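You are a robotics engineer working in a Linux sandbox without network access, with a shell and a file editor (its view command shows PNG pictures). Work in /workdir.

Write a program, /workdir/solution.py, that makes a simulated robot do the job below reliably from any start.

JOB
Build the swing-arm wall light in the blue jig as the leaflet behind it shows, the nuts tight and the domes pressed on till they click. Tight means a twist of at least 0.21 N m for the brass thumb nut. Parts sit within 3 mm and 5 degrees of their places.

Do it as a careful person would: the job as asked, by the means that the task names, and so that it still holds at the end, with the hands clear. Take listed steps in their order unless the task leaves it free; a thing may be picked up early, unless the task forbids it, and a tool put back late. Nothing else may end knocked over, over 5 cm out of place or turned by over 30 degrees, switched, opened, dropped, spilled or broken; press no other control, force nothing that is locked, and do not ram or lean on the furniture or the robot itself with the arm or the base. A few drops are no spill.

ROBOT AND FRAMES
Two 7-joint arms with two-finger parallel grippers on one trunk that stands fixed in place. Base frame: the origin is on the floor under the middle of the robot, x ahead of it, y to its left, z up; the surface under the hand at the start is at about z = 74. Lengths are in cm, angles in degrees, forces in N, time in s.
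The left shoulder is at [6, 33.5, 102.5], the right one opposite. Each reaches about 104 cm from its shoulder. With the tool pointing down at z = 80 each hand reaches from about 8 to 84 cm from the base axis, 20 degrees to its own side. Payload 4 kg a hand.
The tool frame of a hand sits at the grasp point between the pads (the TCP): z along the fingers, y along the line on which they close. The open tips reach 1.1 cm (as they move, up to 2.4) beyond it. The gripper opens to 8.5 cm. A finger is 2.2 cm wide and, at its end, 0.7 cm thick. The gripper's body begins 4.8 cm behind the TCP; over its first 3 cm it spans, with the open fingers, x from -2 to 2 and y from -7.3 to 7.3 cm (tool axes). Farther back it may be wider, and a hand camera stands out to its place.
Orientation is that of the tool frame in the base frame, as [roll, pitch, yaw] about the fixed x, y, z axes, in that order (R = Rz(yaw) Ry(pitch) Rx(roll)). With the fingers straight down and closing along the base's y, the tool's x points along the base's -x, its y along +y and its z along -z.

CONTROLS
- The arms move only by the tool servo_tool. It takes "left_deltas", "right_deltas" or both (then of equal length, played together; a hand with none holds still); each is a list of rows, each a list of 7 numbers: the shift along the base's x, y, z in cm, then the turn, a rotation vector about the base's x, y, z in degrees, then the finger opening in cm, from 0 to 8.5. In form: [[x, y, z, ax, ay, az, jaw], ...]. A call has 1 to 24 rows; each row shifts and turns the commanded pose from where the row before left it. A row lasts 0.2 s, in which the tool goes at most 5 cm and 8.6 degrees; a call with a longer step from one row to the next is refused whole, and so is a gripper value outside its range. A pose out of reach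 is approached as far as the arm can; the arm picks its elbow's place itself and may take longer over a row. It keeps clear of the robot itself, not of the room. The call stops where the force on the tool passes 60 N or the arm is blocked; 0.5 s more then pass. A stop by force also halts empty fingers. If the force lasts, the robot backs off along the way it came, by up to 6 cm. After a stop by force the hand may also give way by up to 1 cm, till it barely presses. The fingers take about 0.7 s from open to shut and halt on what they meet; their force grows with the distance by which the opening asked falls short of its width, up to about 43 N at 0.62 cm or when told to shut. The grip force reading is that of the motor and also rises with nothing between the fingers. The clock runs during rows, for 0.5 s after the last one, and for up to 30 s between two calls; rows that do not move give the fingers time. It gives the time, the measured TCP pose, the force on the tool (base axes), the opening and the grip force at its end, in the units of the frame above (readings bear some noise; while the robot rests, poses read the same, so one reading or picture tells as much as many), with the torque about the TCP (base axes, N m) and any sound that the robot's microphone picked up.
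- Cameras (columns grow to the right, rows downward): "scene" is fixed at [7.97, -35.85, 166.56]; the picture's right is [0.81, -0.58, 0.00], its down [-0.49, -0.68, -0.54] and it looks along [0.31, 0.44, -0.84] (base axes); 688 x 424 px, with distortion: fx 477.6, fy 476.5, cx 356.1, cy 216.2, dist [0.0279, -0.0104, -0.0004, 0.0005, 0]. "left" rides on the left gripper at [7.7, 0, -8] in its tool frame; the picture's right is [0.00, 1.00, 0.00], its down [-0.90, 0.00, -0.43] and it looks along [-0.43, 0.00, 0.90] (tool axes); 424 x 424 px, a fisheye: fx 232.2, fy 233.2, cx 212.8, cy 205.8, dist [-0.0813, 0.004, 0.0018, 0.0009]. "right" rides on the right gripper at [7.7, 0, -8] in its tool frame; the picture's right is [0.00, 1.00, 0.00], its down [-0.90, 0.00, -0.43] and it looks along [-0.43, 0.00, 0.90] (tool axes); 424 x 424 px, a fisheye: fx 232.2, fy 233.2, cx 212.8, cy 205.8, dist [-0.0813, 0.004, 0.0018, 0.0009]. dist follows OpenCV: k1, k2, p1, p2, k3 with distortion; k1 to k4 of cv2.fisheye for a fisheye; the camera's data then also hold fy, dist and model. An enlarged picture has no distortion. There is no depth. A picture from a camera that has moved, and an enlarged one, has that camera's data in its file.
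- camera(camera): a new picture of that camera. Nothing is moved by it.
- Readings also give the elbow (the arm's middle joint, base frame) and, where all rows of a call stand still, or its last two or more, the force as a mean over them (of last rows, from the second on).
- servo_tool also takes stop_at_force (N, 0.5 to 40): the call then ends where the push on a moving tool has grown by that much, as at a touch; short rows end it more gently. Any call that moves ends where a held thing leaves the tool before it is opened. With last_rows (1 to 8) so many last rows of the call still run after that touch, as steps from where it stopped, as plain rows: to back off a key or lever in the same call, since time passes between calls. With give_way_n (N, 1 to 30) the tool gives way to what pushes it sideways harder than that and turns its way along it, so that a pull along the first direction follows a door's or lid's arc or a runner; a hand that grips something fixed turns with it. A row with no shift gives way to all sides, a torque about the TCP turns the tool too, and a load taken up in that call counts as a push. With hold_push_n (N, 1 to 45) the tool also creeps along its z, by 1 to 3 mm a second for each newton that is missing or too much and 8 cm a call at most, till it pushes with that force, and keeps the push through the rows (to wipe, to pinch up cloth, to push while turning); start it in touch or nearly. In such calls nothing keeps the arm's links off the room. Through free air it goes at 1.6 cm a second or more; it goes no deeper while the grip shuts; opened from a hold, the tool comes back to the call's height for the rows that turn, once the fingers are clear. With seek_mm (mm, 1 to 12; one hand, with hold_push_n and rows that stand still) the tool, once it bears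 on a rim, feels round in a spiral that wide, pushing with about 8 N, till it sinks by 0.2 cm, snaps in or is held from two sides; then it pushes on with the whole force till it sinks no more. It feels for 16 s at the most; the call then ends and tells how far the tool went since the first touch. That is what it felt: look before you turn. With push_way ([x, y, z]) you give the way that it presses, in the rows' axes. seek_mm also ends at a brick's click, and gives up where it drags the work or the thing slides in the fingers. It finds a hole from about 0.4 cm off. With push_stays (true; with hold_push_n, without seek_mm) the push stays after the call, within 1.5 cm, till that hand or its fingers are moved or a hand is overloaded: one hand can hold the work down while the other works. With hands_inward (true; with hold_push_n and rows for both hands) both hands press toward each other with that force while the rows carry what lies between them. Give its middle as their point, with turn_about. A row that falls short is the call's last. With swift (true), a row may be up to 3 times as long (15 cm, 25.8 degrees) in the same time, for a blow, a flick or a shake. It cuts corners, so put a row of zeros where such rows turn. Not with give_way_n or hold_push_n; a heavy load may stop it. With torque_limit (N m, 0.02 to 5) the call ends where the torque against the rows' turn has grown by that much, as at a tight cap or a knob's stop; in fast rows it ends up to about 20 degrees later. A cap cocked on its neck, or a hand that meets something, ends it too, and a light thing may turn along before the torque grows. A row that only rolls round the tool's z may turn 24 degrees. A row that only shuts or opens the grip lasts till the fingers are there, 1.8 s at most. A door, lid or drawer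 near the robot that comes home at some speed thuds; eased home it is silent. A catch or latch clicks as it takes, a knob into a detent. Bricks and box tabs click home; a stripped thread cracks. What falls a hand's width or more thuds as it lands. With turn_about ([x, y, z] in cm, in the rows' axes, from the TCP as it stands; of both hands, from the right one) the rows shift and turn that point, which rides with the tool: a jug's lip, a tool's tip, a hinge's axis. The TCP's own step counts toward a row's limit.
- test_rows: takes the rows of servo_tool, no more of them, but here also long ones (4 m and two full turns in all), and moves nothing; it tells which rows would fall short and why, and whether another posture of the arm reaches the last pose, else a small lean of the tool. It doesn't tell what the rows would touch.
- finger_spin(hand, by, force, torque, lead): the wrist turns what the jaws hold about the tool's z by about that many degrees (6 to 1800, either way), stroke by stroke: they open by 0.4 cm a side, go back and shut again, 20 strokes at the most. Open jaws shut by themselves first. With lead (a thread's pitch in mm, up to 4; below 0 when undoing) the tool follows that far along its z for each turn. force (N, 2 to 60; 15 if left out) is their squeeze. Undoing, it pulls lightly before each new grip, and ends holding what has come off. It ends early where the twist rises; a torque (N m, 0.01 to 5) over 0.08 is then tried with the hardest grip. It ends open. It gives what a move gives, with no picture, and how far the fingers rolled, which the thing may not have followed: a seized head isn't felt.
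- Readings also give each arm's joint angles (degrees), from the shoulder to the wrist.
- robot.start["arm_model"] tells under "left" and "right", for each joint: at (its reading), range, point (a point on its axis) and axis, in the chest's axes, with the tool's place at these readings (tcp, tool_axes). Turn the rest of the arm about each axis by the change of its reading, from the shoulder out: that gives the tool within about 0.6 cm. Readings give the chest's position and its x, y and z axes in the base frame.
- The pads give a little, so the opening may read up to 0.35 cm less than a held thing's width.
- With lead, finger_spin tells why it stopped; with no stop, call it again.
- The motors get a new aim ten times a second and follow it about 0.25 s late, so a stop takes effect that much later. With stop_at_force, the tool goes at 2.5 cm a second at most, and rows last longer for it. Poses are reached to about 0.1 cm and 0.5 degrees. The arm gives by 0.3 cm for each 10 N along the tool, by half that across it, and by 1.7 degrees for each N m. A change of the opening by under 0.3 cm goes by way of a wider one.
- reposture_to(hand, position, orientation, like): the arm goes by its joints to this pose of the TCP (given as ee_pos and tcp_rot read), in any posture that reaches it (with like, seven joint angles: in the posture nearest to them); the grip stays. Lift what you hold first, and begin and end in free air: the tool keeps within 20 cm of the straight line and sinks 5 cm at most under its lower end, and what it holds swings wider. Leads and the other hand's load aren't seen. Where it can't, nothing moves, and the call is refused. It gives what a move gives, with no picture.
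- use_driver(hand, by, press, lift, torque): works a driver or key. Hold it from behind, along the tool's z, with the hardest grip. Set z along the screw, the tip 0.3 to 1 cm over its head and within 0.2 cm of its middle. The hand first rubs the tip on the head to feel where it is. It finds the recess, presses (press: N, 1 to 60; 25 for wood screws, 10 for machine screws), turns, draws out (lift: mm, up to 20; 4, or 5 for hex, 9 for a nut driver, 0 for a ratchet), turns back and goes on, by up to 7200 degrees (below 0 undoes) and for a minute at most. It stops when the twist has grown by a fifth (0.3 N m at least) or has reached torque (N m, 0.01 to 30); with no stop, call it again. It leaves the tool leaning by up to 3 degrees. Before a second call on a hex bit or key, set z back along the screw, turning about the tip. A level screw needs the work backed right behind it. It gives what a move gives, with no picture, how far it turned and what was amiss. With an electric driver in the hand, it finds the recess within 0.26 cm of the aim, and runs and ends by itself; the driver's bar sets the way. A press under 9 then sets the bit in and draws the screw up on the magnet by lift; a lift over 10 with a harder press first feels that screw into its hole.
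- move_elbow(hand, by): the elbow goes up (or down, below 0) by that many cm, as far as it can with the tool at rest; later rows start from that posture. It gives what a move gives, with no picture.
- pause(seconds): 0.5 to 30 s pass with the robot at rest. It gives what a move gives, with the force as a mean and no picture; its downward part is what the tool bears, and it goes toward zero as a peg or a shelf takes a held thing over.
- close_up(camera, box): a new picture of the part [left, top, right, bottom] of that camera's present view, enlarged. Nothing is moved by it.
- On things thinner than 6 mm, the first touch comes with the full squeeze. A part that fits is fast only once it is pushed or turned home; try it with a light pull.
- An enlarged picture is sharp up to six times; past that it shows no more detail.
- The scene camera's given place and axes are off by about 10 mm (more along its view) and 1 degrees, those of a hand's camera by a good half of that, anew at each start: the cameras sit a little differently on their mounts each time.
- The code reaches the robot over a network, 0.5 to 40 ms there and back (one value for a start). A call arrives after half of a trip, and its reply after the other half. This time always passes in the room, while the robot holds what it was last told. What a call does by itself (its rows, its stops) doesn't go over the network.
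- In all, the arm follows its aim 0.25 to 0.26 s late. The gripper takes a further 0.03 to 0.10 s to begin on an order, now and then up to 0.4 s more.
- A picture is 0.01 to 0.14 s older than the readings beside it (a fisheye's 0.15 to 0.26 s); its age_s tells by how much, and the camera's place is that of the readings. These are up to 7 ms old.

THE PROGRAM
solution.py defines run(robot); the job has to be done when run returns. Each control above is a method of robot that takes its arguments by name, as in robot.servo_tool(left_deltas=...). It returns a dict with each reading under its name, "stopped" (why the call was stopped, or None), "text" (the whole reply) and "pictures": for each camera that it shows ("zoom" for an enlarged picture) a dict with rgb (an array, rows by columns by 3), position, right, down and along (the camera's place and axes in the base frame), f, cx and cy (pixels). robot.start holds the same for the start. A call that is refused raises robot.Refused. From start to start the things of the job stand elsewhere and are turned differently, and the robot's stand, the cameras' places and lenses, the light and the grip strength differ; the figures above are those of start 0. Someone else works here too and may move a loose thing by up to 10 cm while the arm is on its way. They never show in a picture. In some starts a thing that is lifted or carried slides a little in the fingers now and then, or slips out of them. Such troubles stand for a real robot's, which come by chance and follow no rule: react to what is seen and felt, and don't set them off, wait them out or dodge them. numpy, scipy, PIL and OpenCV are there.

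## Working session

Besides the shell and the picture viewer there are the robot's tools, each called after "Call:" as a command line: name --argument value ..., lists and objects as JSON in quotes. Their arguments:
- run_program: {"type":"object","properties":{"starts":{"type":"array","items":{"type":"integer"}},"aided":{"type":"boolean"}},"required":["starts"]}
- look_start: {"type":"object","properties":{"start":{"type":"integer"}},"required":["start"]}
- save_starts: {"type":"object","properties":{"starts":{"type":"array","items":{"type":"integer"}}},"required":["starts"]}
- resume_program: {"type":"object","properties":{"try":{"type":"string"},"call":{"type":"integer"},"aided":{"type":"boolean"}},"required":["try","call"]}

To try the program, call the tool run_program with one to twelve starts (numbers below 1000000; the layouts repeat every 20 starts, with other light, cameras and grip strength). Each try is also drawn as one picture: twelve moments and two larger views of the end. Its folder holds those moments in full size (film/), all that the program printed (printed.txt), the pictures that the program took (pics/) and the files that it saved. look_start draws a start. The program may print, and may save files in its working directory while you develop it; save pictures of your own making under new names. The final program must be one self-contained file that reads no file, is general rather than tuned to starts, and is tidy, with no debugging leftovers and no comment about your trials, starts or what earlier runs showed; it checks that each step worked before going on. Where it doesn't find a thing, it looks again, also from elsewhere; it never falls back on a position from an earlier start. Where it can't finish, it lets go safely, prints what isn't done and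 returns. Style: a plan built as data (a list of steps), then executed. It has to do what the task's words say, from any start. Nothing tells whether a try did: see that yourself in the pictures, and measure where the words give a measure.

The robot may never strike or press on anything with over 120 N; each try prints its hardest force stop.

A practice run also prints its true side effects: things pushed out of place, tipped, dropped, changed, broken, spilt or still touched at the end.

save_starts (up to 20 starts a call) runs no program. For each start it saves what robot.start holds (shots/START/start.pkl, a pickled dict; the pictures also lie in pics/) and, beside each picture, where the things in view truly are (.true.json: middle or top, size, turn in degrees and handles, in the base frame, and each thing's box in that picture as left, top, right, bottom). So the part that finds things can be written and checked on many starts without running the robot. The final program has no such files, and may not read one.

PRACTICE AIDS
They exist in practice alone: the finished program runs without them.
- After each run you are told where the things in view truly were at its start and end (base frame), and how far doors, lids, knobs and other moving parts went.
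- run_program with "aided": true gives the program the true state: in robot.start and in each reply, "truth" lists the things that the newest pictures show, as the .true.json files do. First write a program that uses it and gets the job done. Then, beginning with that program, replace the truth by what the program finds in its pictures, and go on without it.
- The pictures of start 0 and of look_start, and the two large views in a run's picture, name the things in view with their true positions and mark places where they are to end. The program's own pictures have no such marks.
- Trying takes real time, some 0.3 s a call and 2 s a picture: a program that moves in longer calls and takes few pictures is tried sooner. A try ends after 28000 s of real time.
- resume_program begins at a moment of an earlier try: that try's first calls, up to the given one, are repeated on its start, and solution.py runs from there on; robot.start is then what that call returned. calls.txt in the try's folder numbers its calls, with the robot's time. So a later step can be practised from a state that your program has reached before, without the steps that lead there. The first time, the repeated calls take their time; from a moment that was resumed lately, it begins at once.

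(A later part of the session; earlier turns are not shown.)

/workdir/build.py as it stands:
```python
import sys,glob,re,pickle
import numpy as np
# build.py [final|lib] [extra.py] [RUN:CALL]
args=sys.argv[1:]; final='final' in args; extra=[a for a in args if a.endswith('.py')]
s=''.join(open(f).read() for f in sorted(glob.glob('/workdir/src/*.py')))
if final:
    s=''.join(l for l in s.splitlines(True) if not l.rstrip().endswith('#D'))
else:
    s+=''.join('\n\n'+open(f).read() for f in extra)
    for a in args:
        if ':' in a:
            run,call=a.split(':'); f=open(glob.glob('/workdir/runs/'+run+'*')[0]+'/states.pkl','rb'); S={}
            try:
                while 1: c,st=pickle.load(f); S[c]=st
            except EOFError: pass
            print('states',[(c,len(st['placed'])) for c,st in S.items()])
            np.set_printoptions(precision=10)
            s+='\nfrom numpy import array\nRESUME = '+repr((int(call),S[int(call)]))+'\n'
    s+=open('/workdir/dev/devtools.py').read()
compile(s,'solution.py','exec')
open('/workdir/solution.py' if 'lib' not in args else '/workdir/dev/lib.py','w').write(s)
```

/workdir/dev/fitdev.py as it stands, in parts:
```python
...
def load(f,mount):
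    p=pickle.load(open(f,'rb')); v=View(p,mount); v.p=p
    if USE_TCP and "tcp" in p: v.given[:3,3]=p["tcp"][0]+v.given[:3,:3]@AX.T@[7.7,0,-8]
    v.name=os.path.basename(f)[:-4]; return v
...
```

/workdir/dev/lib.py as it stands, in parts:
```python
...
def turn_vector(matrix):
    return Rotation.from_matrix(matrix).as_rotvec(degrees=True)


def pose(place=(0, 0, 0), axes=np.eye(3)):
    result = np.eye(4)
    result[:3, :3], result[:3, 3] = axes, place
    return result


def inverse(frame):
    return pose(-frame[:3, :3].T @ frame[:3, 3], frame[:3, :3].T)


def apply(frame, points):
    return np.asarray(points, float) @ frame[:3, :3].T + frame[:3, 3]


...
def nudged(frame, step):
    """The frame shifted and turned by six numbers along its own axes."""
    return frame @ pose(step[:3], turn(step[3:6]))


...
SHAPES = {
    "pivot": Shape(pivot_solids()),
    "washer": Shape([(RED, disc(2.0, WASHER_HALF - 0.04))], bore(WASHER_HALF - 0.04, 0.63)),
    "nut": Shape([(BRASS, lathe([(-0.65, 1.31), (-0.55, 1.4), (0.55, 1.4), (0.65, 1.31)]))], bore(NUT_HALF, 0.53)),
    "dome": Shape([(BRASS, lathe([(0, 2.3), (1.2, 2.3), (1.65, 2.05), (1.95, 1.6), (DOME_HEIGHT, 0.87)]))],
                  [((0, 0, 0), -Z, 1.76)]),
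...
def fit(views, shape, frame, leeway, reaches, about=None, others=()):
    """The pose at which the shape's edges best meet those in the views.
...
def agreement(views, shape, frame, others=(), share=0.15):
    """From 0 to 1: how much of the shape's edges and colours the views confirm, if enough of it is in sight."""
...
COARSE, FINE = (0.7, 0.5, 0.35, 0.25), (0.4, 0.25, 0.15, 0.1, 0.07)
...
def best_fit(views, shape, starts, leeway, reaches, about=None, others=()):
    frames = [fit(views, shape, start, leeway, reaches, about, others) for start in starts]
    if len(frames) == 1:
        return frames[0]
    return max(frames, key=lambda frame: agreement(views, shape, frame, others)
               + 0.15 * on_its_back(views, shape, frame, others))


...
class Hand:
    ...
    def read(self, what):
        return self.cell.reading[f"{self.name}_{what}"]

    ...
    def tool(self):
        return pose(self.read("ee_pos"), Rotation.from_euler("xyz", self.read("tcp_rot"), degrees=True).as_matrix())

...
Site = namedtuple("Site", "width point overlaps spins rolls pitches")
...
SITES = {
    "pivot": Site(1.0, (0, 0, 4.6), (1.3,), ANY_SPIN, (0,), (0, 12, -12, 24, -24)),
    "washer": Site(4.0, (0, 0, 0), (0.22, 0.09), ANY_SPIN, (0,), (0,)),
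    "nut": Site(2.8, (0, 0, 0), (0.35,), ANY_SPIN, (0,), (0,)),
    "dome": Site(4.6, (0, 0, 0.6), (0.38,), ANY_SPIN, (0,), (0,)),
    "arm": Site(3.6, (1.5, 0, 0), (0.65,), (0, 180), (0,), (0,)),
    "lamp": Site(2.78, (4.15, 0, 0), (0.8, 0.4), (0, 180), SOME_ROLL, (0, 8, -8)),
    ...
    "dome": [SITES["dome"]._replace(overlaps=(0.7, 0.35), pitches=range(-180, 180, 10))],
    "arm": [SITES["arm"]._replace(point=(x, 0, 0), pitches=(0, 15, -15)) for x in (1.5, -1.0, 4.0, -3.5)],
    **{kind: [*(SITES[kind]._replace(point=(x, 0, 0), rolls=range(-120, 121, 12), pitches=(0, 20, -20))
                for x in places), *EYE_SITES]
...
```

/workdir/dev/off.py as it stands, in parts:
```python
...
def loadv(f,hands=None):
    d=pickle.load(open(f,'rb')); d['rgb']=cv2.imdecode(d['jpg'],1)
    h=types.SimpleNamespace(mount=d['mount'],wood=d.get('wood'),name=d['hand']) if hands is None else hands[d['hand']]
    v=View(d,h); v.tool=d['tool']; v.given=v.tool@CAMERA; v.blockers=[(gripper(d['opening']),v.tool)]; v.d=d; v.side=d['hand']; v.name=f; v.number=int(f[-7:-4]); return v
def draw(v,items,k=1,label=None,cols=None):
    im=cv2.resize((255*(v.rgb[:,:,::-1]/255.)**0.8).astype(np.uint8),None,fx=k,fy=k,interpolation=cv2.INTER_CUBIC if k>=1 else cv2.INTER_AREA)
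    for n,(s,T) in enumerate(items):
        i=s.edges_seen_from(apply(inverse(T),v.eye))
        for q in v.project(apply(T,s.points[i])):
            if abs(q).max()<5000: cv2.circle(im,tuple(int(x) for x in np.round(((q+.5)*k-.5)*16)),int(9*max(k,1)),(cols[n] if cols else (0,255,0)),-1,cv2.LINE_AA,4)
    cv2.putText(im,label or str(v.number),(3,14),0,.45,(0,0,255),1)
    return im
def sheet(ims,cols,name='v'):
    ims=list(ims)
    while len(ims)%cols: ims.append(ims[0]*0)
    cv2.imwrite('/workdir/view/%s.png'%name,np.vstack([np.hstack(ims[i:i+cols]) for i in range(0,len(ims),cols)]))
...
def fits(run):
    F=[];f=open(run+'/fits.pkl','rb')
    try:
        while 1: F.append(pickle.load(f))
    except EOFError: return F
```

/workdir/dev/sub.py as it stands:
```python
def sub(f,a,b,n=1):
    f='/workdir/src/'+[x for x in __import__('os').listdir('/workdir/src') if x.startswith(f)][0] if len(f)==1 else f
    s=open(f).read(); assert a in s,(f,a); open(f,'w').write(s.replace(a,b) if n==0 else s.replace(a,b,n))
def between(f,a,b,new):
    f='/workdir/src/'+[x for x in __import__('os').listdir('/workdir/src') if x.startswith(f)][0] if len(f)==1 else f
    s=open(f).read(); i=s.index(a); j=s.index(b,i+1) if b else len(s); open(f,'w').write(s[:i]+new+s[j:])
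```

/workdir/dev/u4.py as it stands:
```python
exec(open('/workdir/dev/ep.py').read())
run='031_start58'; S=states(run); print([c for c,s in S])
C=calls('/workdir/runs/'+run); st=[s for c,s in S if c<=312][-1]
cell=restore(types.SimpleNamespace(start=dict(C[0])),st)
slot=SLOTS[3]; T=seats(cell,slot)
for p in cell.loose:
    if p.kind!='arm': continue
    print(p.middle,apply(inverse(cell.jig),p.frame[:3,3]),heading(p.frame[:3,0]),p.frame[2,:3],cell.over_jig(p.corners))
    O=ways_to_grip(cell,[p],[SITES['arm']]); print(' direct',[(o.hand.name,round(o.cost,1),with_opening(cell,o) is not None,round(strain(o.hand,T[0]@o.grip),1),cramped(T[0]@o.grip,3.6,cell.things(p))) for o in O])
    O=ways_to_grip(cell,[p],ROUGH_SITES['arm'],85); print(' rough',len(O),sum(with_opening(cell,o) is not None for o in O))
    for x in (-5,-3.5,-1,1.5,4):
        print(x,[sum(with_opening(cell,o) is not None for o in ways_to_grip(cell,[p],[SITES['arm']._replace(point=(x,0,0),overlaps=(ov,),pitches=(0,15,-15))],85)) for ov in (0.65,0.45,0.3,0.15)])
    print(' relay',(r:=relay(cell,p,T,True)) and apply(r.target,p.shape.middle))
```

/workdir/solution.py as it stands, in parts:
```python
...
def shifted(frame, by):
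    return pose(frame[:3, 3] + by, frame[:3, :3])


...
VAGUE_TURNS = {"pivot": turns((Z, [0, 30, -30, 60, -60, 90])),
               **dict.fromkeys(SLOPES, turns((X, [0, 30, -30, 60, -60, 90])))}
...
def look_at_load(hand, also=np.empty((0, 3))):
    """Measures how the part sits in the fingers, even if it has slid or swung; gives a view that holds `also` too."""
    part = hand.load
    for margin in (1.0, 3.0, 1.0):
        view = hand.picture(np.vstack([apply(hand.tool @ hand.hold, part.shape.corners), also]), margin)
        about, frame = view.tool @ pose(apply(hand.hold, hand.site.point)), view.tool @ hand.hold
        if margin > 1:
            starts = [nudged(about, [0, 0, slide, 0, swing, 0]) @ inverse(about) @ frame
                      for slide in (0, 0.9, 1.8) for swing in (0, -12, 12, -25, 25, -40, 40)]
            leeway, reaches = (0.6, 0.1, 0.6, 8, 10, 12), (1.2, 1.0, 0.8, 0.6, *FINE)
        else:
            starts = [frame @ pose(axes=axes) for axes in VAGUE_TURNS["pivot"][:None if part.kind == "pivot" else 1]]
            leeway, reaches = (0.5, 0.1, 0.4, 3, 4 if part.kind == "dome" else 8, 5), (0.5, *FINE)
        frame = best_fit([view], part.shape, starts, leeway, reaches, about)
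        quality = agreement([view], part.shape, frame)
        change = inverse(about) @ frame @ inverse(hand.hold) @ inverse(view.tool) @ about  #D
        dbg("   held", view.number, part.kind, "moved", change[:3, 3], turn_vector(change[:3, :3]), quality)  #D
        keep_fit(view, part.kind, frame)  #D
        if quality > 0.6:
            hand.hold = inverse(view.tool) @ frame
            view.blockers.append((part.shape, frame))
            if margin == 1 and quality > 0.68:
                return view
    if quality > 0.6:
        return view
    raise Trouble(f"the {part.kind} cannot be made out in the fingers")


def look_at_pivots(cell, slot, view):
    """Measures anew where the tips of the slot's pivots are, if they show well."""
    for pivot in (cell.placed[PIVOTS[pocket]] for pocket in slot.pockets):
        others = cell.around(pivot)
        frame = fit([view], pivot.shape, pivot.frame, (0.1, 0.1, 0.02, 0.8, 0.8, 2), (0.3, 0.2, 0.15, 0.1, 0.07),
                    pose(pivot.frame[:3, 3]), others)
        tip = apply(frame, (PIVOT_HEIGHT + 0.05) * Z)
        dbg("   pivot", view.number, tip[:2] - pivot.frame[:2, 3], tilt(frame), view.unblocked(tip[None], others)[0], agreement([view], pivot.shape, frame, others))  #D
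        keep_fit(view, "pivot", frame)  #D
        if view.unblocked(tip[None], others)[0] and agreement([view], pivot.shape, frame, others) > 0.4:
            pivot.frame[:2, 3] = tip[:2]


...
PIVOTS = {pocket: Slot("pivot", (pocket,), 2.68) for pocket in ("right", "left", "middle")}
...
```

View /workdir/view/v.png

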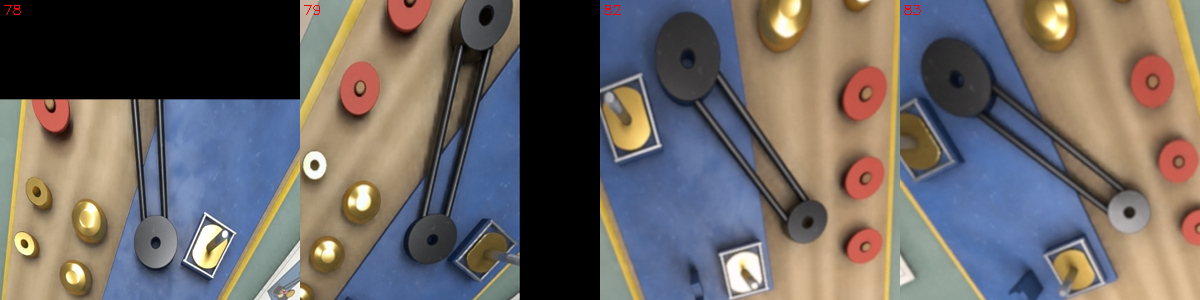

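```bash
cd /workdir && export OMP_NUM_THREADS=1; python3 - <<'E'
exec(open('/workdir/dev/sub.py').read())
sub('f','''"arm": Site(3.6, (1.5, 0, 0), (0.65,), (0, 180)''','''"arm": Site(3.6, (1.5, 0, 0), (0.65, 0.4), (0, 180)''')
sub('f','''    "arm": [SITES["arm"]._replace(point=(x, 0, 0), pitches=(0, 15, -15)) for x in (1.5, -1.0, 4.0, -3.5)],
''','''    "arm": [SITES["arm"]._replace(point=(x, 0, 0), overlaps=(0.65, 0.4, 0.2), pitches=(0, 15, -15))
            for x in (1.5, -1.0, 4.0, -3.5)],
''')
E
python3 build.py lib; timeout 200 python3 dev/u4.py | grep -E "direct|relay|rough"
cat > dev/u5.py <<'E'
exec(open('/workdir/dev/off.py').read())
run='runs/'+sys.argv[1]; F=[]
f=open(run+'/fits.pkl','rb')
try:
    while 1: F.append(pickle.load(f))
except EOFError: pass
ims=[]; S=SHAPES['pivot']
for n in map(int,sys.argv[2:]):
    v=loadv(run+'/v/%03d.pkl'%n); fr=[T for m,k,T in F if m==n][0]
    about=v.tool@pose(apply(inverse(v.tool)@fr,SITES['pivot'].point)); best=None
    print(n,'hold',(inverse(v.tool)@fr)[:3,3],'q %.2f'%agreement([v],S,fr))
    for slide in (-0.4,0,0.4,0.8):
        row=[]
        for swing in (-5,0,5):
            st=nudged(about,[0,0,slide,0,swing,0])@inverse(about)@fr
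            g=fit([v],S,st,(0.5,0.1,0.4,3,8,5),(0.5,*FINE),about); q=agreement([v],S,g); ch=inverse(about)@g@inverse(fr)@about
            row.append('z%.2f x%.2f p%.1f q%.2f'%(ch[2,3],ch[0,3],turn_vector(ch[:3,:3])[1],q))
            if best is None or q>best[0]: best=(q,g)
        print('   ',slide,row)
    ims.append(draw(v,[(S,fr),(S,best[1])],0.9,label=str(n),cols=[(0,255,0),(255,0,255)]))
sheet(ims,3)
E
timeout 200 python3 dev/u5.py 031_start61 21 22 26 43 47 62
```

```text
 direct [('right', np.float64(2.5), True, inf, False), ('right', np.float64(0.2), True, inf, False), ('right', np.float64(4.5), True, inf, False), ('right', np.float64(2.2), True, inf, False)]
 rough 90 68
 relay [ 56.51 -23.49  76.2 ]
 direct [('left', np.float64(1.6), False, np.float64(1.5), False), ('left', np.float64(0.2), False, np.float64(0.5), False), ('left', np.float64(3.6), True, np.float64(1.5), False), ('left', np.float64(2.2), True, np.float64(0.5), False), ('right', np.float64(0.9), False, inf, False), ('right', np.float64(1.2), False, inf, False), ('right', np.float64(2.9), True, inf, False), ('right', np.float64(3.2), True, inf, False)]
 rough 144 36
 relay [52.51 32.51 76.2 ]
21 hold [0.2  0.04 6.08] q 0.71
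    -0.4 ['z-0.34 x0.04 p1.4 q0.61', 'z-0.24 x-0.07 p2.5 q0.65', 'z-0.24 x-0.07 p2.6 q0.64']
    0 ['z0.29 x0.06 p-2.8 q0.93', 'z0.12 x-0.10 p0.6 q0.74', 'z0.20 x-0.15 p1.0 q0.74']
    0.4 ['z0.32 x0.04 p-2.7 q0.93', 'z0.33 x0.03 p-2.6 q0.93', 'z0.34 x0.03 p-2.6 q0.93']
    0.8 ['z0.60 x0.11 p-5.5 q0.76', 'z0.37 x0.00 p-2.4 q0.94', 'z0.38 x-0.00 p-2.3 q0.94']
22 hold [0.31 0.03 6.18] q 0.74
    -0.4 ['z-0.24 x0.15 p-2.2 q0.51', 'z-0.25 x-0.11 p3.1 q0.65', 'z-0.23 x-0.13 p3.3 q0.66']
    0 ['z0.19 x0.15 p-3.6 q0.93', 'z0.05 x-0.05 p0.4 q0.74', 'z0.10 x-0.09 p0.8 q0.75']
    0.4 ['z0.22 x0.13 p-3.4 q0.93', 'z0.23 x0.12 p-3.3 q0.94', 'z0.24 x0.11 p-3.3 q0.94']
    0.8 ['z0.71 x0.05 p-5.1 q0.69', 'z0.26 x0.09 p-3.1 q0.94', 'z0.39 x-0.00 p-2.1 q0.89']
26 hold [0.51 0.03 6.13] q 0.82
    -0.4 ['z-0.44 x0.35 p-3.3 q0.74', 'z-0.47 x0.07 p1.8 q0.68', 'z-0.38 x-0.01 p3.0 q0.66']
    0 ['z-0.02 x0.01 p-0.1 q0.82', 'z-0.01 x0.00 p0.0 q0.82', 'z0.02 x-0.02 p0.2 q0.82']
    0.4 ['z0.22 x0.17 p-4.1 q0.87', 'z0.22 x0.17 p-4.1 q0.87', 'z0.40 x0.09 p1.3 q0.60']
    0.8 ['z0.76 x0.07 p-5.8 q0.70', 'z0.41 x0.02 p-2.7 q0.82', 'z0.74 x-0.10 p3.9 q0.56']
43 hold [1.42 0.04 7.26] q 0.83
    -0.4 ['z-0.05 x0.04 p-0.4 q0.82', 'z-0.23 x0.03 p0.9 q0.68', 'z-0.28 x-0.07 p2.9 q0.66']
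    0 ['z-0.02 x0.01 p-0.2 q0.82', 'z-0.00 x0.00 p-0.0 q0.83', 'z0.01 x-0.00 p0.0 q0.82']
    0.4 ['z0.23 x0.12 p-3.4 q0.95', 'z0.24 x0.12 p-3.4 q0.95', 'z0.24 x0.11 p-3.4 q0.95']
    0.8 ['z0.54 x0.19 p-6.4 q0.72', 'z0.30 x0.07 p-3.2 q0.94', 'z0.34 x0.04 p-2.7 q0.94']
47 hold [1.04 0.02 7.32] q 0.81
    -0.4 ['z-0.19 x0.01 p-3.2 q0.59', 'z-0.11 x0.03 p0.2 q0.78', 'z-0.34 x-0.06 p3.1 q0.68']
    0 ['z-0.02 x0.01 p-0.0 q0.80', 'z0.00 x-0.01 p0.1 q0.80', 'z0.02 x-0.05 p0.9 q0.77']
    0.4 ['z0.20 x0.15 p-3.4 q0.95', 'z0.21 x0.13 p-3.3 q0.95', 'z0.22 x0.13 p-3.3 q0.95']
    0.8 ['z0.54 x0.19 p-6.2 q0.73', 'z0.33 x0.05 p-2.8 q0.90', 'z0.44 x0.04 p0.4 q0.56']
62 hold [ 0.95 -0.01  5.63] q 0.94
    -0.4 ['z-0.47 x0.03 p-3.4 q0.51', 'z-0.22 x-0.08 p3.3 q0.73', 'z-0.21 x-0.09 p3.4 q0.73']
    0 ['z-0.00 x0.00 p-0.0 q0.94', 'z0.00 x-0.00 p0.0 q0.94', 'z0.00 x-0.00 p0.1 q0.95']
    0.4 ['z0.20 x0.18 p-4.8 q0.78', 'z0.14 x0.04 p-1.9 q0.75', 'z0.42 x-0.04 p5.6 q0.44']
    0.8 ['z0.63 x0.11 p-6.6 q0.68', 'z0.51 x0.04 p-4.7 q0.70', 'z0.76 x-0.05 p2.2 q0.46']
```

View /workdir/view/v.png

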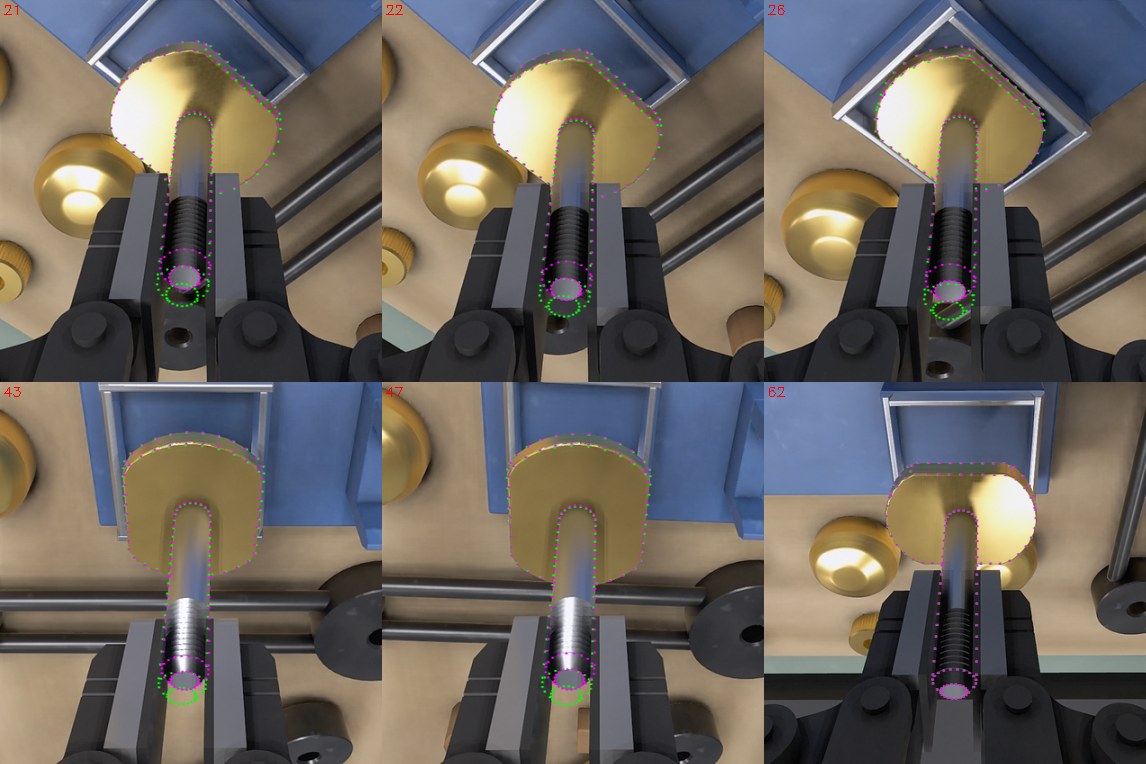

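```bash
cd /workdir && export OMP_NUM_THREADS=1; cat > dev/u6.py <<'E'
exec(open('/workdir/dev/off.py').read())
import re
from collections import defaultdict
N=defaultdict(list)
for run in sorted(glob.glob('runs/'+sys.argv[1]+'*')):
    held={int(m[1]) for m in re.finditer(r'held (\d+) ',open(run+'/log.txt').read())}; F={}
    f=open(run+'/fits.pkl','rb')
    try:
        while 1: n,k,T=pickle.load(f); F.setdefault(n,(k,T))
    except EOFError: pass
    for n in sorted(held):
        k,fr=F[n]; S=SHAPES[k]; v=loadv(run+'/v/%03d.pkl'%n); q0=agreement([v],S,fr)
        if q0<0.6: continue
        about=v.tool@pose(apply(inverse(v.tool)@fr,SITES[k].point))
        g=best_fit([v],S,[nudged(about,[0,0,s,0,0,0])@inverse(about)@fr for s in (0,0.45,0.9)],(0.5,0.1,0.4,3,4 if k=='dome' else 8,5),(0.5,*FINE),about)
        q=agreement([v],S,g); ch=inverse(about)@g@inverse(fr)@about; N[k].append((q0,q,ch[2,3]))
        if abs(ch[2,3])>0.15 : print(run[5:],n,k,'%.2f>%.2f z%.2f p%.1f'%(q0,q,ch[2,3],turn_vector(ch[:3,:3])[1]),flush=True)
for k,a in N.items(): print(k,len(a),np.percentile(a,[10,50,90],axis=0).T.round(2).tolist())
E
(timeout 420 python3 dev/u6.py 031 > /tmp/a.txt 2>&1 & timeout 420 python3 dev/u6.py 030 > /tmp/b.txt 2>&1; wait); cat /tmp/a.txt /tmp/b.txt
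```

```text
031_start48 139 arm 0.90>0.90 z-0.25 p-1.7
031_start55 124 arm 0.84>0.86 z0.28 p1.7
031_start58 46 pivot 0.88>0.89 z0.16 p1.0
031_start60 92 washer 0.84>0.87 z0.16 p-1.4
031_start61 21 pivot 0.71>0.93 z0.33 p-2.6
031_start61 22 pivot 0.74>0.94 z0.23 p-3.3
031_start61 23 pivot 0.77>0.91 z0.21 p-3.4
031_start61 24 pivot 0.75>0.91 z0.22 p-3.2
031_start61 25 pivot 0.68>0.91 z0.19 p-3.3
031_start61 26 pivot 0.82>0.87 z0.22 p-4.1
031_start61 27 pivot 0.75>0.93 z0.25 p-3.1
031_start61 42 pivot 0.81>0.92 z0.25 p-3.5
031_start61 43 pivot 0.83>0.95 z0.24 p-3.4
031_start61 44 pivot 0.82>0.92 z0.26 p-3.3
031_start61 45 pivot 0.79>0.93 z0.21 p-3.3
031_start61 46 pivot 0.81>0.93 z0.22 p-3.3
031_start61 47 pivot 0.81>0.95 z0.22 p-3.3
031_start61 48 pivot 0.83>0.94 z0.24 p-3.3
pivot 44 [[0.75, 0.87, 0.92], [0.85, 0.91, 0.94], [-0.01, 0.0, 0.24]]
arm 15 [[0.86, 0.9, 0.93], [0.86, 0.9, 0.93], [-0.02, -0.0, 0.03]]
lamp 9 [[0.84, 0.86, 0.91], [0.86, 0.88, 0.92], [-0.01, 0.0, 0.03]]
washer 25 [[0.77, 0.83, 0.89], [0.78, 0.83, 0.9], [-0.01, 0.03, 0.1]]
bracket 8 [[0.83, 0.84, 0.93], [0.84, 0.87, 0.93], [-0.06, -0.0, 0.09]]
nut 26 [[0.84, 0.88, 0.91], [0.84, 0.88, 0.91], [0.0, 0.02, 0.03]]
dome 23 [[0.82, 0.88, 0.94], [0.85, 0.89, 0.95], [0.01, 0.02, 0.03]]
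030_start48 197 arm 0.91>0.91 z-0.16 p-1.1
pivot 37 [[0.88, 0.91, 0.94], [0.87, 0.91, 0.94], [-0.01, -0.0, 0.01]]
arm 26 [[0.86, 0.89, 0.92], [0.86, 0.89, 0.93], [-0.0, 0.0, 0.0]]
lamp 13 [[0.84, 0.87, 0.9], [0.84, 0.88, 0.9], [0.0, 0.0, 0.01]]
washer 42 [[0.79, 0.83, 0.87], [0.8, 0.84, 0.88], [-0.0, 0.05, 0.12]]
bracket 13 [[0.83, 0.88, 0.91], [0.84, 0.89, 0.92], [-0.01, 0.0, 0.07]]
nut 40 [[0.86, 0.88, 0.92], [0.86, 0.88, 0.92], [0.0, 0.02, 0.03]]
dome 32 [[0.82, 0.9, 0.96], [0.83, 0.91, 0.96], [0.0, 0.02, 0.03]]
```

```bash
cd /workdir && python3 - <<'E'
exec(open('/workdir/dev/sub.py').read())
sub('g','''            starts = [frame @ pose(axes=axes) for axes in VAGUE_TURNS["pivot"][:None if part.kind == "pivot" else 1]]
''','''            starts = [frame] if part.kind != "pivot" else [
                shifted(frame, slide * view.tool[:3, 2]) @ pose(axes=axes)
                for slide in (0, 0.45, 0.9) for axes in VAGUE_TURNS["pivot"]]
''')
E
python3 build.py final && python3 dev/lint.py; wc -l solution.py; grep -n -i -E "dbg|#D|trial|start [0-9]|run 0|pickle|open\(" solution.py; sed -n 1,60p solution.py; cat src/d_hand.py | grep -v "#D"
```

```text
undefined []
unused []
long []
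1868 solution.py
import contextlib
import functools
import itertools
from collections import Counter, namedtuple

import cv2
import numpy as np
from scipy.spatial import ConvexHull
from scipy.spatial.transform import Rotation

# ---------------------------------------------------------------- poses (4 x 4; cm, degrees)

X, Y, Z = np.eye(3)


def turn(vector):
    return cv2.Rodrigues(np.radians(np.asarray(vector, float)))[0]


def turn_vector(matrix):
    return Rotation.from_matrix(matrix).as_rotvec(degrees=True)


def pose(place=(0, 0, 0), axes=np.eye(3)):
    result = np.eye(4)
    result[:3, :3], result[:3, 3] = axes, place
    return result


def inverse(frame):
    return pose(-frame[:3, :3].T @ frame[:3, 3], frame[:3, :3].T)


def apply(frame, points):
    return np.asarray(points, float) @ frame[:3, :3].T + frame[:3, 3]


def shifted(frame, by):
    return pose(frame[:3, 3] + by, frame[:3, :3])


def nudged(frame, step):
    """The frame shifted and turned by six numbers along its own axes."""
    return frame @ pose(step[:3], turn(step[3:6]))


def norm(vector):
    return np.linalg.norm(vector, axis=-1)


def unit(vector):
    return vector / np.maximum(norm(vector), 1e-9)[..., None]


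def angle_between(a, b):
    return np.degrees(np.arctan2(norm(np.cross(a, b)), np.dot(a, b)))


def turn_onto(a, b):
    """The rotation vector of the smallest turn that lays direction a on direction b."""


# ---------------------------------------------------------------- hands

DOWN = np.diag([-1.0, 1.0, -1.0])
CAMERA = pose((7.7, 0, -8), turn((0, -25.47, 0)) @ turn((0, 0, 90)))
WIDE_OPEN, CLEAR_HEIGHT = 8.5, 11.8


class Trouble(Exception):
    """Something did not go as planned."""


class OutOfReach(Trouble):
    """The arm came to the end of a joint's range, or too near to the robot itself."""


def tool_axes(yaw, lean=(0, 0, 0)):
    """Fingers down, turned by yaw about the vertical, then leaned by a level rotation vector."""
    return turn(lean) @ turn(yaw * Z) @ DOWN


def yaw_and_lean(axes):
    lean = turn_onto(-Z, axes[:, 2])
    return heading((turn(-lean) @ axes @ DOWN)[:, 0]), lean


def lean_of(tool):
    return 180 - tilt(tool)


def tip_depth(opening):
    """How far the fingertips reach beyond the TCP."""
    return np.sqrt(5.71 ** 2 - (3.76 - (WIDE_OPEN - opening) / 2) ** 2) - 3.24


class Hand:
    def __init__(self, cell, name, side):
        self.cell, self.name, self.side = cell, name, side
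        self.shoulder = np.array(cell.robot.start["arm_model"][name]["point"][1]) + cell.reading["chest position"]
        self.lens = cell.robot.start["pictures"][name]
        self.mount, self.wood = np.zeros(6), None
        self.jaw = WIDE_OPEN
        self.aim = self.tool
        self.load = self.site = self.hold = None

    def read(self, what):
        return self.cell.reading[f"{self.name}_{what}"]

    @property
    def tool(self):
        return pose(self.read("ee_pos"), Rotation.from_euler("xyz", self.read("tcp_rot"), degrees=True).as_matrix())

    def easy_yaw(self, place):
        """The yaw at which the last joint stands in the middle of its range."""
        return heading(place - self.shoulder) + 180 * self.side

    def wrist_turn(self, frame):
        return wrapped(yaw_and_lean(frame[:3, :3])[0] - self.easy_yaw(frame[:3, 3]))

    def upright(self, place, wrist=0.0):
        return pose(place, tool_axes(self.easy_yaw(place) + wrist))

    def aimed_yaw(self):
        """The yaw of the aim, counted the way round that the last joint has gone."""
        guess = self.easy_yaw(self.aim[:3, 3]) - self.side * self.read("joint angles")[6]
        return guess + wrapped(yaw_and_lean(self.aim[:3, :3])[0] - guess)

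    def may_reach(self, frame):
        """A quick test of reach and of the joints' ranges."""
        wrist = frame[:3, 3] - 30.95 * frame[:3, 2] - self.shoulder
        reach, level = norm(wrist), norm(wrist[:2])
        if not (26 < reach < 71.5 and level > 14 and wrist[0] > 8):
            return False
        rise = np.arctan2(wrist[2], level) - np.arccos((reach ** 2 + 31.4 ** 2 - 42.1 ** 2) / (2 * reach * 31.4))
        return angle_between(np.r_[unit(wrist[:2]) * np.cos(rise), np.sin(rise)], frame[:3, 2]) < 110

    @property
    def twisted(self):
        """Whether the shoulder stands the other way round, where its first joint soon comes to its end."""
        first, second = self.read("joint angles")[:2]
        return abs(first) > 90 or second < -15

    def poses_through(self, frames, stride, swing=8.4):
        """Poses along straight lines from the aim; the wrist turns the way round that its last joint allows."""
        poses, yaw, lean = [self.aim], self.aimed_yaw(), yaw_and_lean(self.aim[:3, :3])[1]
        for frame in frames:
            new_yaw, new_lean = yaw_and_lean(frame[:3, :3])
            here, easy = poses[-1][:3, 3], self.easy_yaw(frame[:3, 3])
            new_yaw = yaw + wrapped(new_yaw - yaw)
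            if abs(new_yaw - easy) > (180 if abs(new_yaw - yaw) > 20 else 200):
                new_yaw = easy + wrapped(new_yaw - easy)
            shift, spin, bend = frame[:3, 3] - here, new_yaw - yaw, new_lean - lean
            count = int(np.ceil(max(norm(shift) / stride, (abs(spin) + norm(bend)) / swing) - 1e-6))
            poses += [pose(here + k * shift, tool_axes(yaw + k * spin, lean + k * bend))
                      for k in np.linspace(0, 1, count + 1)[1:]]
            yaw, lean = new_yaw, new_lean
        return poses

    def rows_through(self, frames, stride, swing=8.4):
        poses = self.poses_through(frames, stride, swing)
        return [np.r_[b[:3, 3] - a[:3, 3], turn_vector(b[:3, :3] @ a[:3, :3].T), self.jaw].tolist()
                for a, b in zip(poses, poses[1:])]

    def can_go(self, *frames):
        rows = self.rows_through(frames, 50, 60)[:24]
        with contextlib.suppress(Trouble):
            return "fall short" not in self.cell.call("test_rows", **{f"{self.name}_deltas": rows})["text"]
        return False

    def play(self, rows, **options):
        """Runs the rows; tells whether the force or torque that the options name ended them."""
        for first in range(0, len(rows), 24):
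            batch = rows[first:first + 24]
            stop = self.cell.call("servo_tool", **{f"{self.name}_deltas": batch}, **options)["stopped"]
            for row in batch:
                self.aim = pose(self.aim[:3, 3] + row[:3], turn(row[3:6]) @ self.aim[:3, :3])
            shift, swing = self.error(self.aim)
            short = norm(shift) > 1.5 or norm(swing) > 4
            if stop or short:
                self.aim = self.tool
            if self.load is not None and (self.read("opening") < 0.3 or "left the tool" in str(stop)):
                kind, self.load = self.load.kind, None
                raise Trouble(f"the {kind} has slipped out of the fingers")
            if stop and not options:
                raise Trouble(stop)
            if stop or (short and "torque_limit" in options):
                return True
            if short:
                raise OutOfReach(f"the {self.name} hand fell short")
        return False

    def error(self, frame):
        tool = self.tool
        return frame[:3, 3] - tool[:3, 3], turn_vector(frame[:3, :3] @ tool[:3, :3].T)

    def move(self, *frames, stride=4.8):
        self.play(self.rows_through(frames, stride))

    def travel(self, goal):
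        """Up, across and down: the empty hand goes over all parts, a load just clears what stands on its way."""
        shift, swing = self.error(goal)
        if self.load is None and norm(shift[:2]) < 1.5 and norm(swing) < 8:
            self.move(goal)
            return
        poses = np.array(self.poses_through([goal], 4.2 if self.load is None else 2.5))
        heights, count = poses[:, 2, 3].copy(), np.arange(len(poses))
        if self.load is None:
            lowest = np.array([apply(frame, gripper(self.jaw).corners)[:, 2].min() for frame in poses])
            needed = heights + np.maximum(self.cell.jig[2, 3] + CLEAR_HEIGHT - lowest, 0)
        else:
            body = np.vstack([gripper(self.read("opening")).points, apply(self.hold, self.load.shape.points)])
            points = np.array([apply(frame, body) for frame in poses])
            needed = heights + (self.cell.skyline(points) - points[..., 2]).max(1) + 1.5 + self.load.shape.radius / 4
            needed[[0, -1]] = np.maximum(needed, heights)[[0, -1]]
        poses[:, 2, 3] = (needed - 2.0 * np.abs(count - count[:, None])).max(1)
        frames, leaning = [*poses, goal], max(lean_of(self.aim), lean_of(goal)) > 35
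        size = 4 if leaning else len(frames)
        for first in range(0, len(frames), size):
            self.move(*frames[first:first + size], stride=4.8 if self.load is None else 3.5)
            self.raise_elbow()

    def raise_elbow(self):
        """Keeps the elbow from swinging out and down, where it could meet the furniture."""
        _, aside, up = self.read("elbow") - self.shoulder
        if aside * self.side > 15 and up < 22:
            with contextlib.suppress(Trouble):
                self.cell.call("move_elbow", hand=self.name, by=15)

    def unwind(self, frame):
        """Goes to that pose by the joints, into the usual posture with the elbow up."""
        first, last = -self.side * heading(frame[:3, 3] - self.shoulder), -self.side * self.wrist_turn(frame)
        angles = Rotation.from_matrix(frame[:3, :3]).as_euler("xyz", degrees=True)
        self.cell.call("reposture_to", hand=self.name, position=frame[:3, 3].tolist(), orientation=angles.tolist(),
                       like=[float(first), 20, 0, 90, 0, 70, float(last)])
        self.aim = self.tool

    def settle(self, frame, within=0.06, heights=(0,)):
        """Goes to a pose close by, through these heights over it; each step takes out the error left by the last."""
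        self.move(shifted(frame, heights[0] * Z), stride=2.0)
        for height in (*heights[1:], 0, 0, 0):
            shift, swing = self.error(shifted(frame, height * Z))
            if norm(shift * [1, 1, 0.4]) < within and norm(swing) < 0.5:
                break
            shift *= [0.7, 0.7, 1.0 if shift[2] < -0.15 else 0.7]
            self.move(pose(self.aim[:3, 3] + shift, turn(0.7 * swing) @ self.aim[:3, :3]))

    def feel(self, way, distance, force, stride=0.3):
        """Goes that far, the last bit slowly, or till it meets something; tells how far it got."""
        start = self.tool[:3, 3]
        slow = min(distance, 0.9)
        count = int(np.ceil((distance - slow) / stride))
        steps = [(distance - slow) / max(count, 1)] * count + [slow / 6] * 6
        self.play([[*(step * way), 0, 0, 0, self.jaw] for step in steps], stop_at_force=force)
        return (self.tool[:3, 3] - start) @ way

    def roll(self, to, **options):
        """Turns the upright tool till the wrist's turn is that angle; tells whether a torque stopped it."""
        by = self.easy_yaw(self.aim[:3, 3]) + to - self.aimed_yaw()
        count = int(np.ceil(abs(by) / 23.9))
        return self.play([[0, 0, 0, *(-by / count * self.aim[:3, 2]), self.jaw] for _ in range(count)], **options)

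    def set_jaw(self, opening):
        self.jaw = float(np.clip(opening, 0, WIDE_OPEN))
        self.play([[0, 0, 0, 0, 0, 0, self.jaw]])

    def viewpoint(self, point, distance, wrist=0.0, lean=(0, 0, 0), off=15.0):
        """The tool's pose with the camera that far from the point, which lies off degrees from the fingers' line."""
        axes = tool_axes(self.easy_yaw(point) + wrist, lean)
        return pose(point - axes @ (CAMERA[:3, 3] + distance * turn(-off * Y)[:, 2]), axes)

    def look_from(self, frame, points=None, margin=1.0):
        """A view from that pose, or from as near to it as the arm comes."""
        self.jaw = WIDE_OPEN
        with contextlib.suppress(OutOfReach):
            self.travel(frame)
        return self.picture(points, margin)

    def picture(self, points=None, margin=1.0):
        """A new view, enlarged so that it just holds the points; the whole picture if none are given."""
        self.cell.call("pause", seconds=0.5)
        if points is None:
            shot = self.cell.call("camera", camera=self.name)["pictures"][self.name]
        else:
            whole = View(self.lens, self)
            whole.given = self.tool @ CAMERA
            pixels = whole.project(points)
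            pad = margin * whole.scale(np.mean(points, axis=0))
            low, high = np.maximum(pixels.min(0) - pad, 8), np.minimum(pixels.max(0) + pad, whole.size - 8)
            if (high - low).min() < 8:
                return self.picture()
            half = max((high - low).max() / 2, 34)
            middle = np.clip((low + high) / 2, half, whole.size - half)
            window = [int(round(value)) for value in (*(middle - half), *(middle + half))]
            shot = self.cell.call("close_up", camera=self.name, box=window)["pictures"]["zoom"]
        view = View(shot, self)
        view.tool = pose(self.tool[:3, 3], view.given[:3, :3] @ CAMERA[:3, :3].T)
        view.given = view.tool @ CAMERA
        view.blockers = [(gripper(self.read("opening")), view.tool)]
        return view


@functools.lru_cache(maxsize=None)
def gripper_at(tenths):
    half, tip = tenths / 20, tip_depth(tenths / 10)
    solids = [box((-2, 2), (-3.8, 3.8), (-7.8, -4.8)), box((-3.8, 3.8), (-3.8, 3.8), (-16, -7.8)),
              box((-4.6, 4.6), (-4.6, 4.6), (-35, -16)), box((3.8, 10.5), (-2.5, 2.5), (-13, -8.3))]
    for side in (-1, 1):
        solids.append(box((-1.1, 1.1), (side * half, side * (half + 0.75)), (tip - 3.8, tip)))
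        solids.append(np.array([(x * wide, side * y, z) for x in (-1, 1) for wide, y, z in (
            (1.1, half + 0.75, tip - 1.0), (1.4, half + 2.4, tip - 4.2), (2.0, half + 3.1, tip - 6.5),
            (2.0, min(half + 4.5, 7.3), -7.8), (2.0, 1.0, -7.8), (2.0, max(half - 1.6, 0.3), tip - 6.0),
            (1.4, half, tip - 3.8))]))
    return Shape([(BLACK, solid) for solid in solids], spacing=0.6)


def gripper(opening):
    return gripper_at(int(round(10 * np.clip(opening, 0, WIDE_OPEN))))
```

```bash
cd /workdir && python3 - <<'E'
exec(open('/workdir/dev/sub.py').read())
sub('g','''    for pivot in (cell.placed[PIVOTS[pocket]] for pocket in slot.pockets):
''','''    for pivot in filter(None, (cell.placed.get(PIVOTS[pocket]) for pocket in slot.pockets)):
''')
E
python3 build.py final && python3 dev/lint.py && cp solution.py dev/final_032.py && pgrep -fa "dev/"
```

```text
undefined []
unused []
long []
938 bash /dev/fd/3
24110 bash /dev/fd/3
24111 bash /dev/fd/3
```

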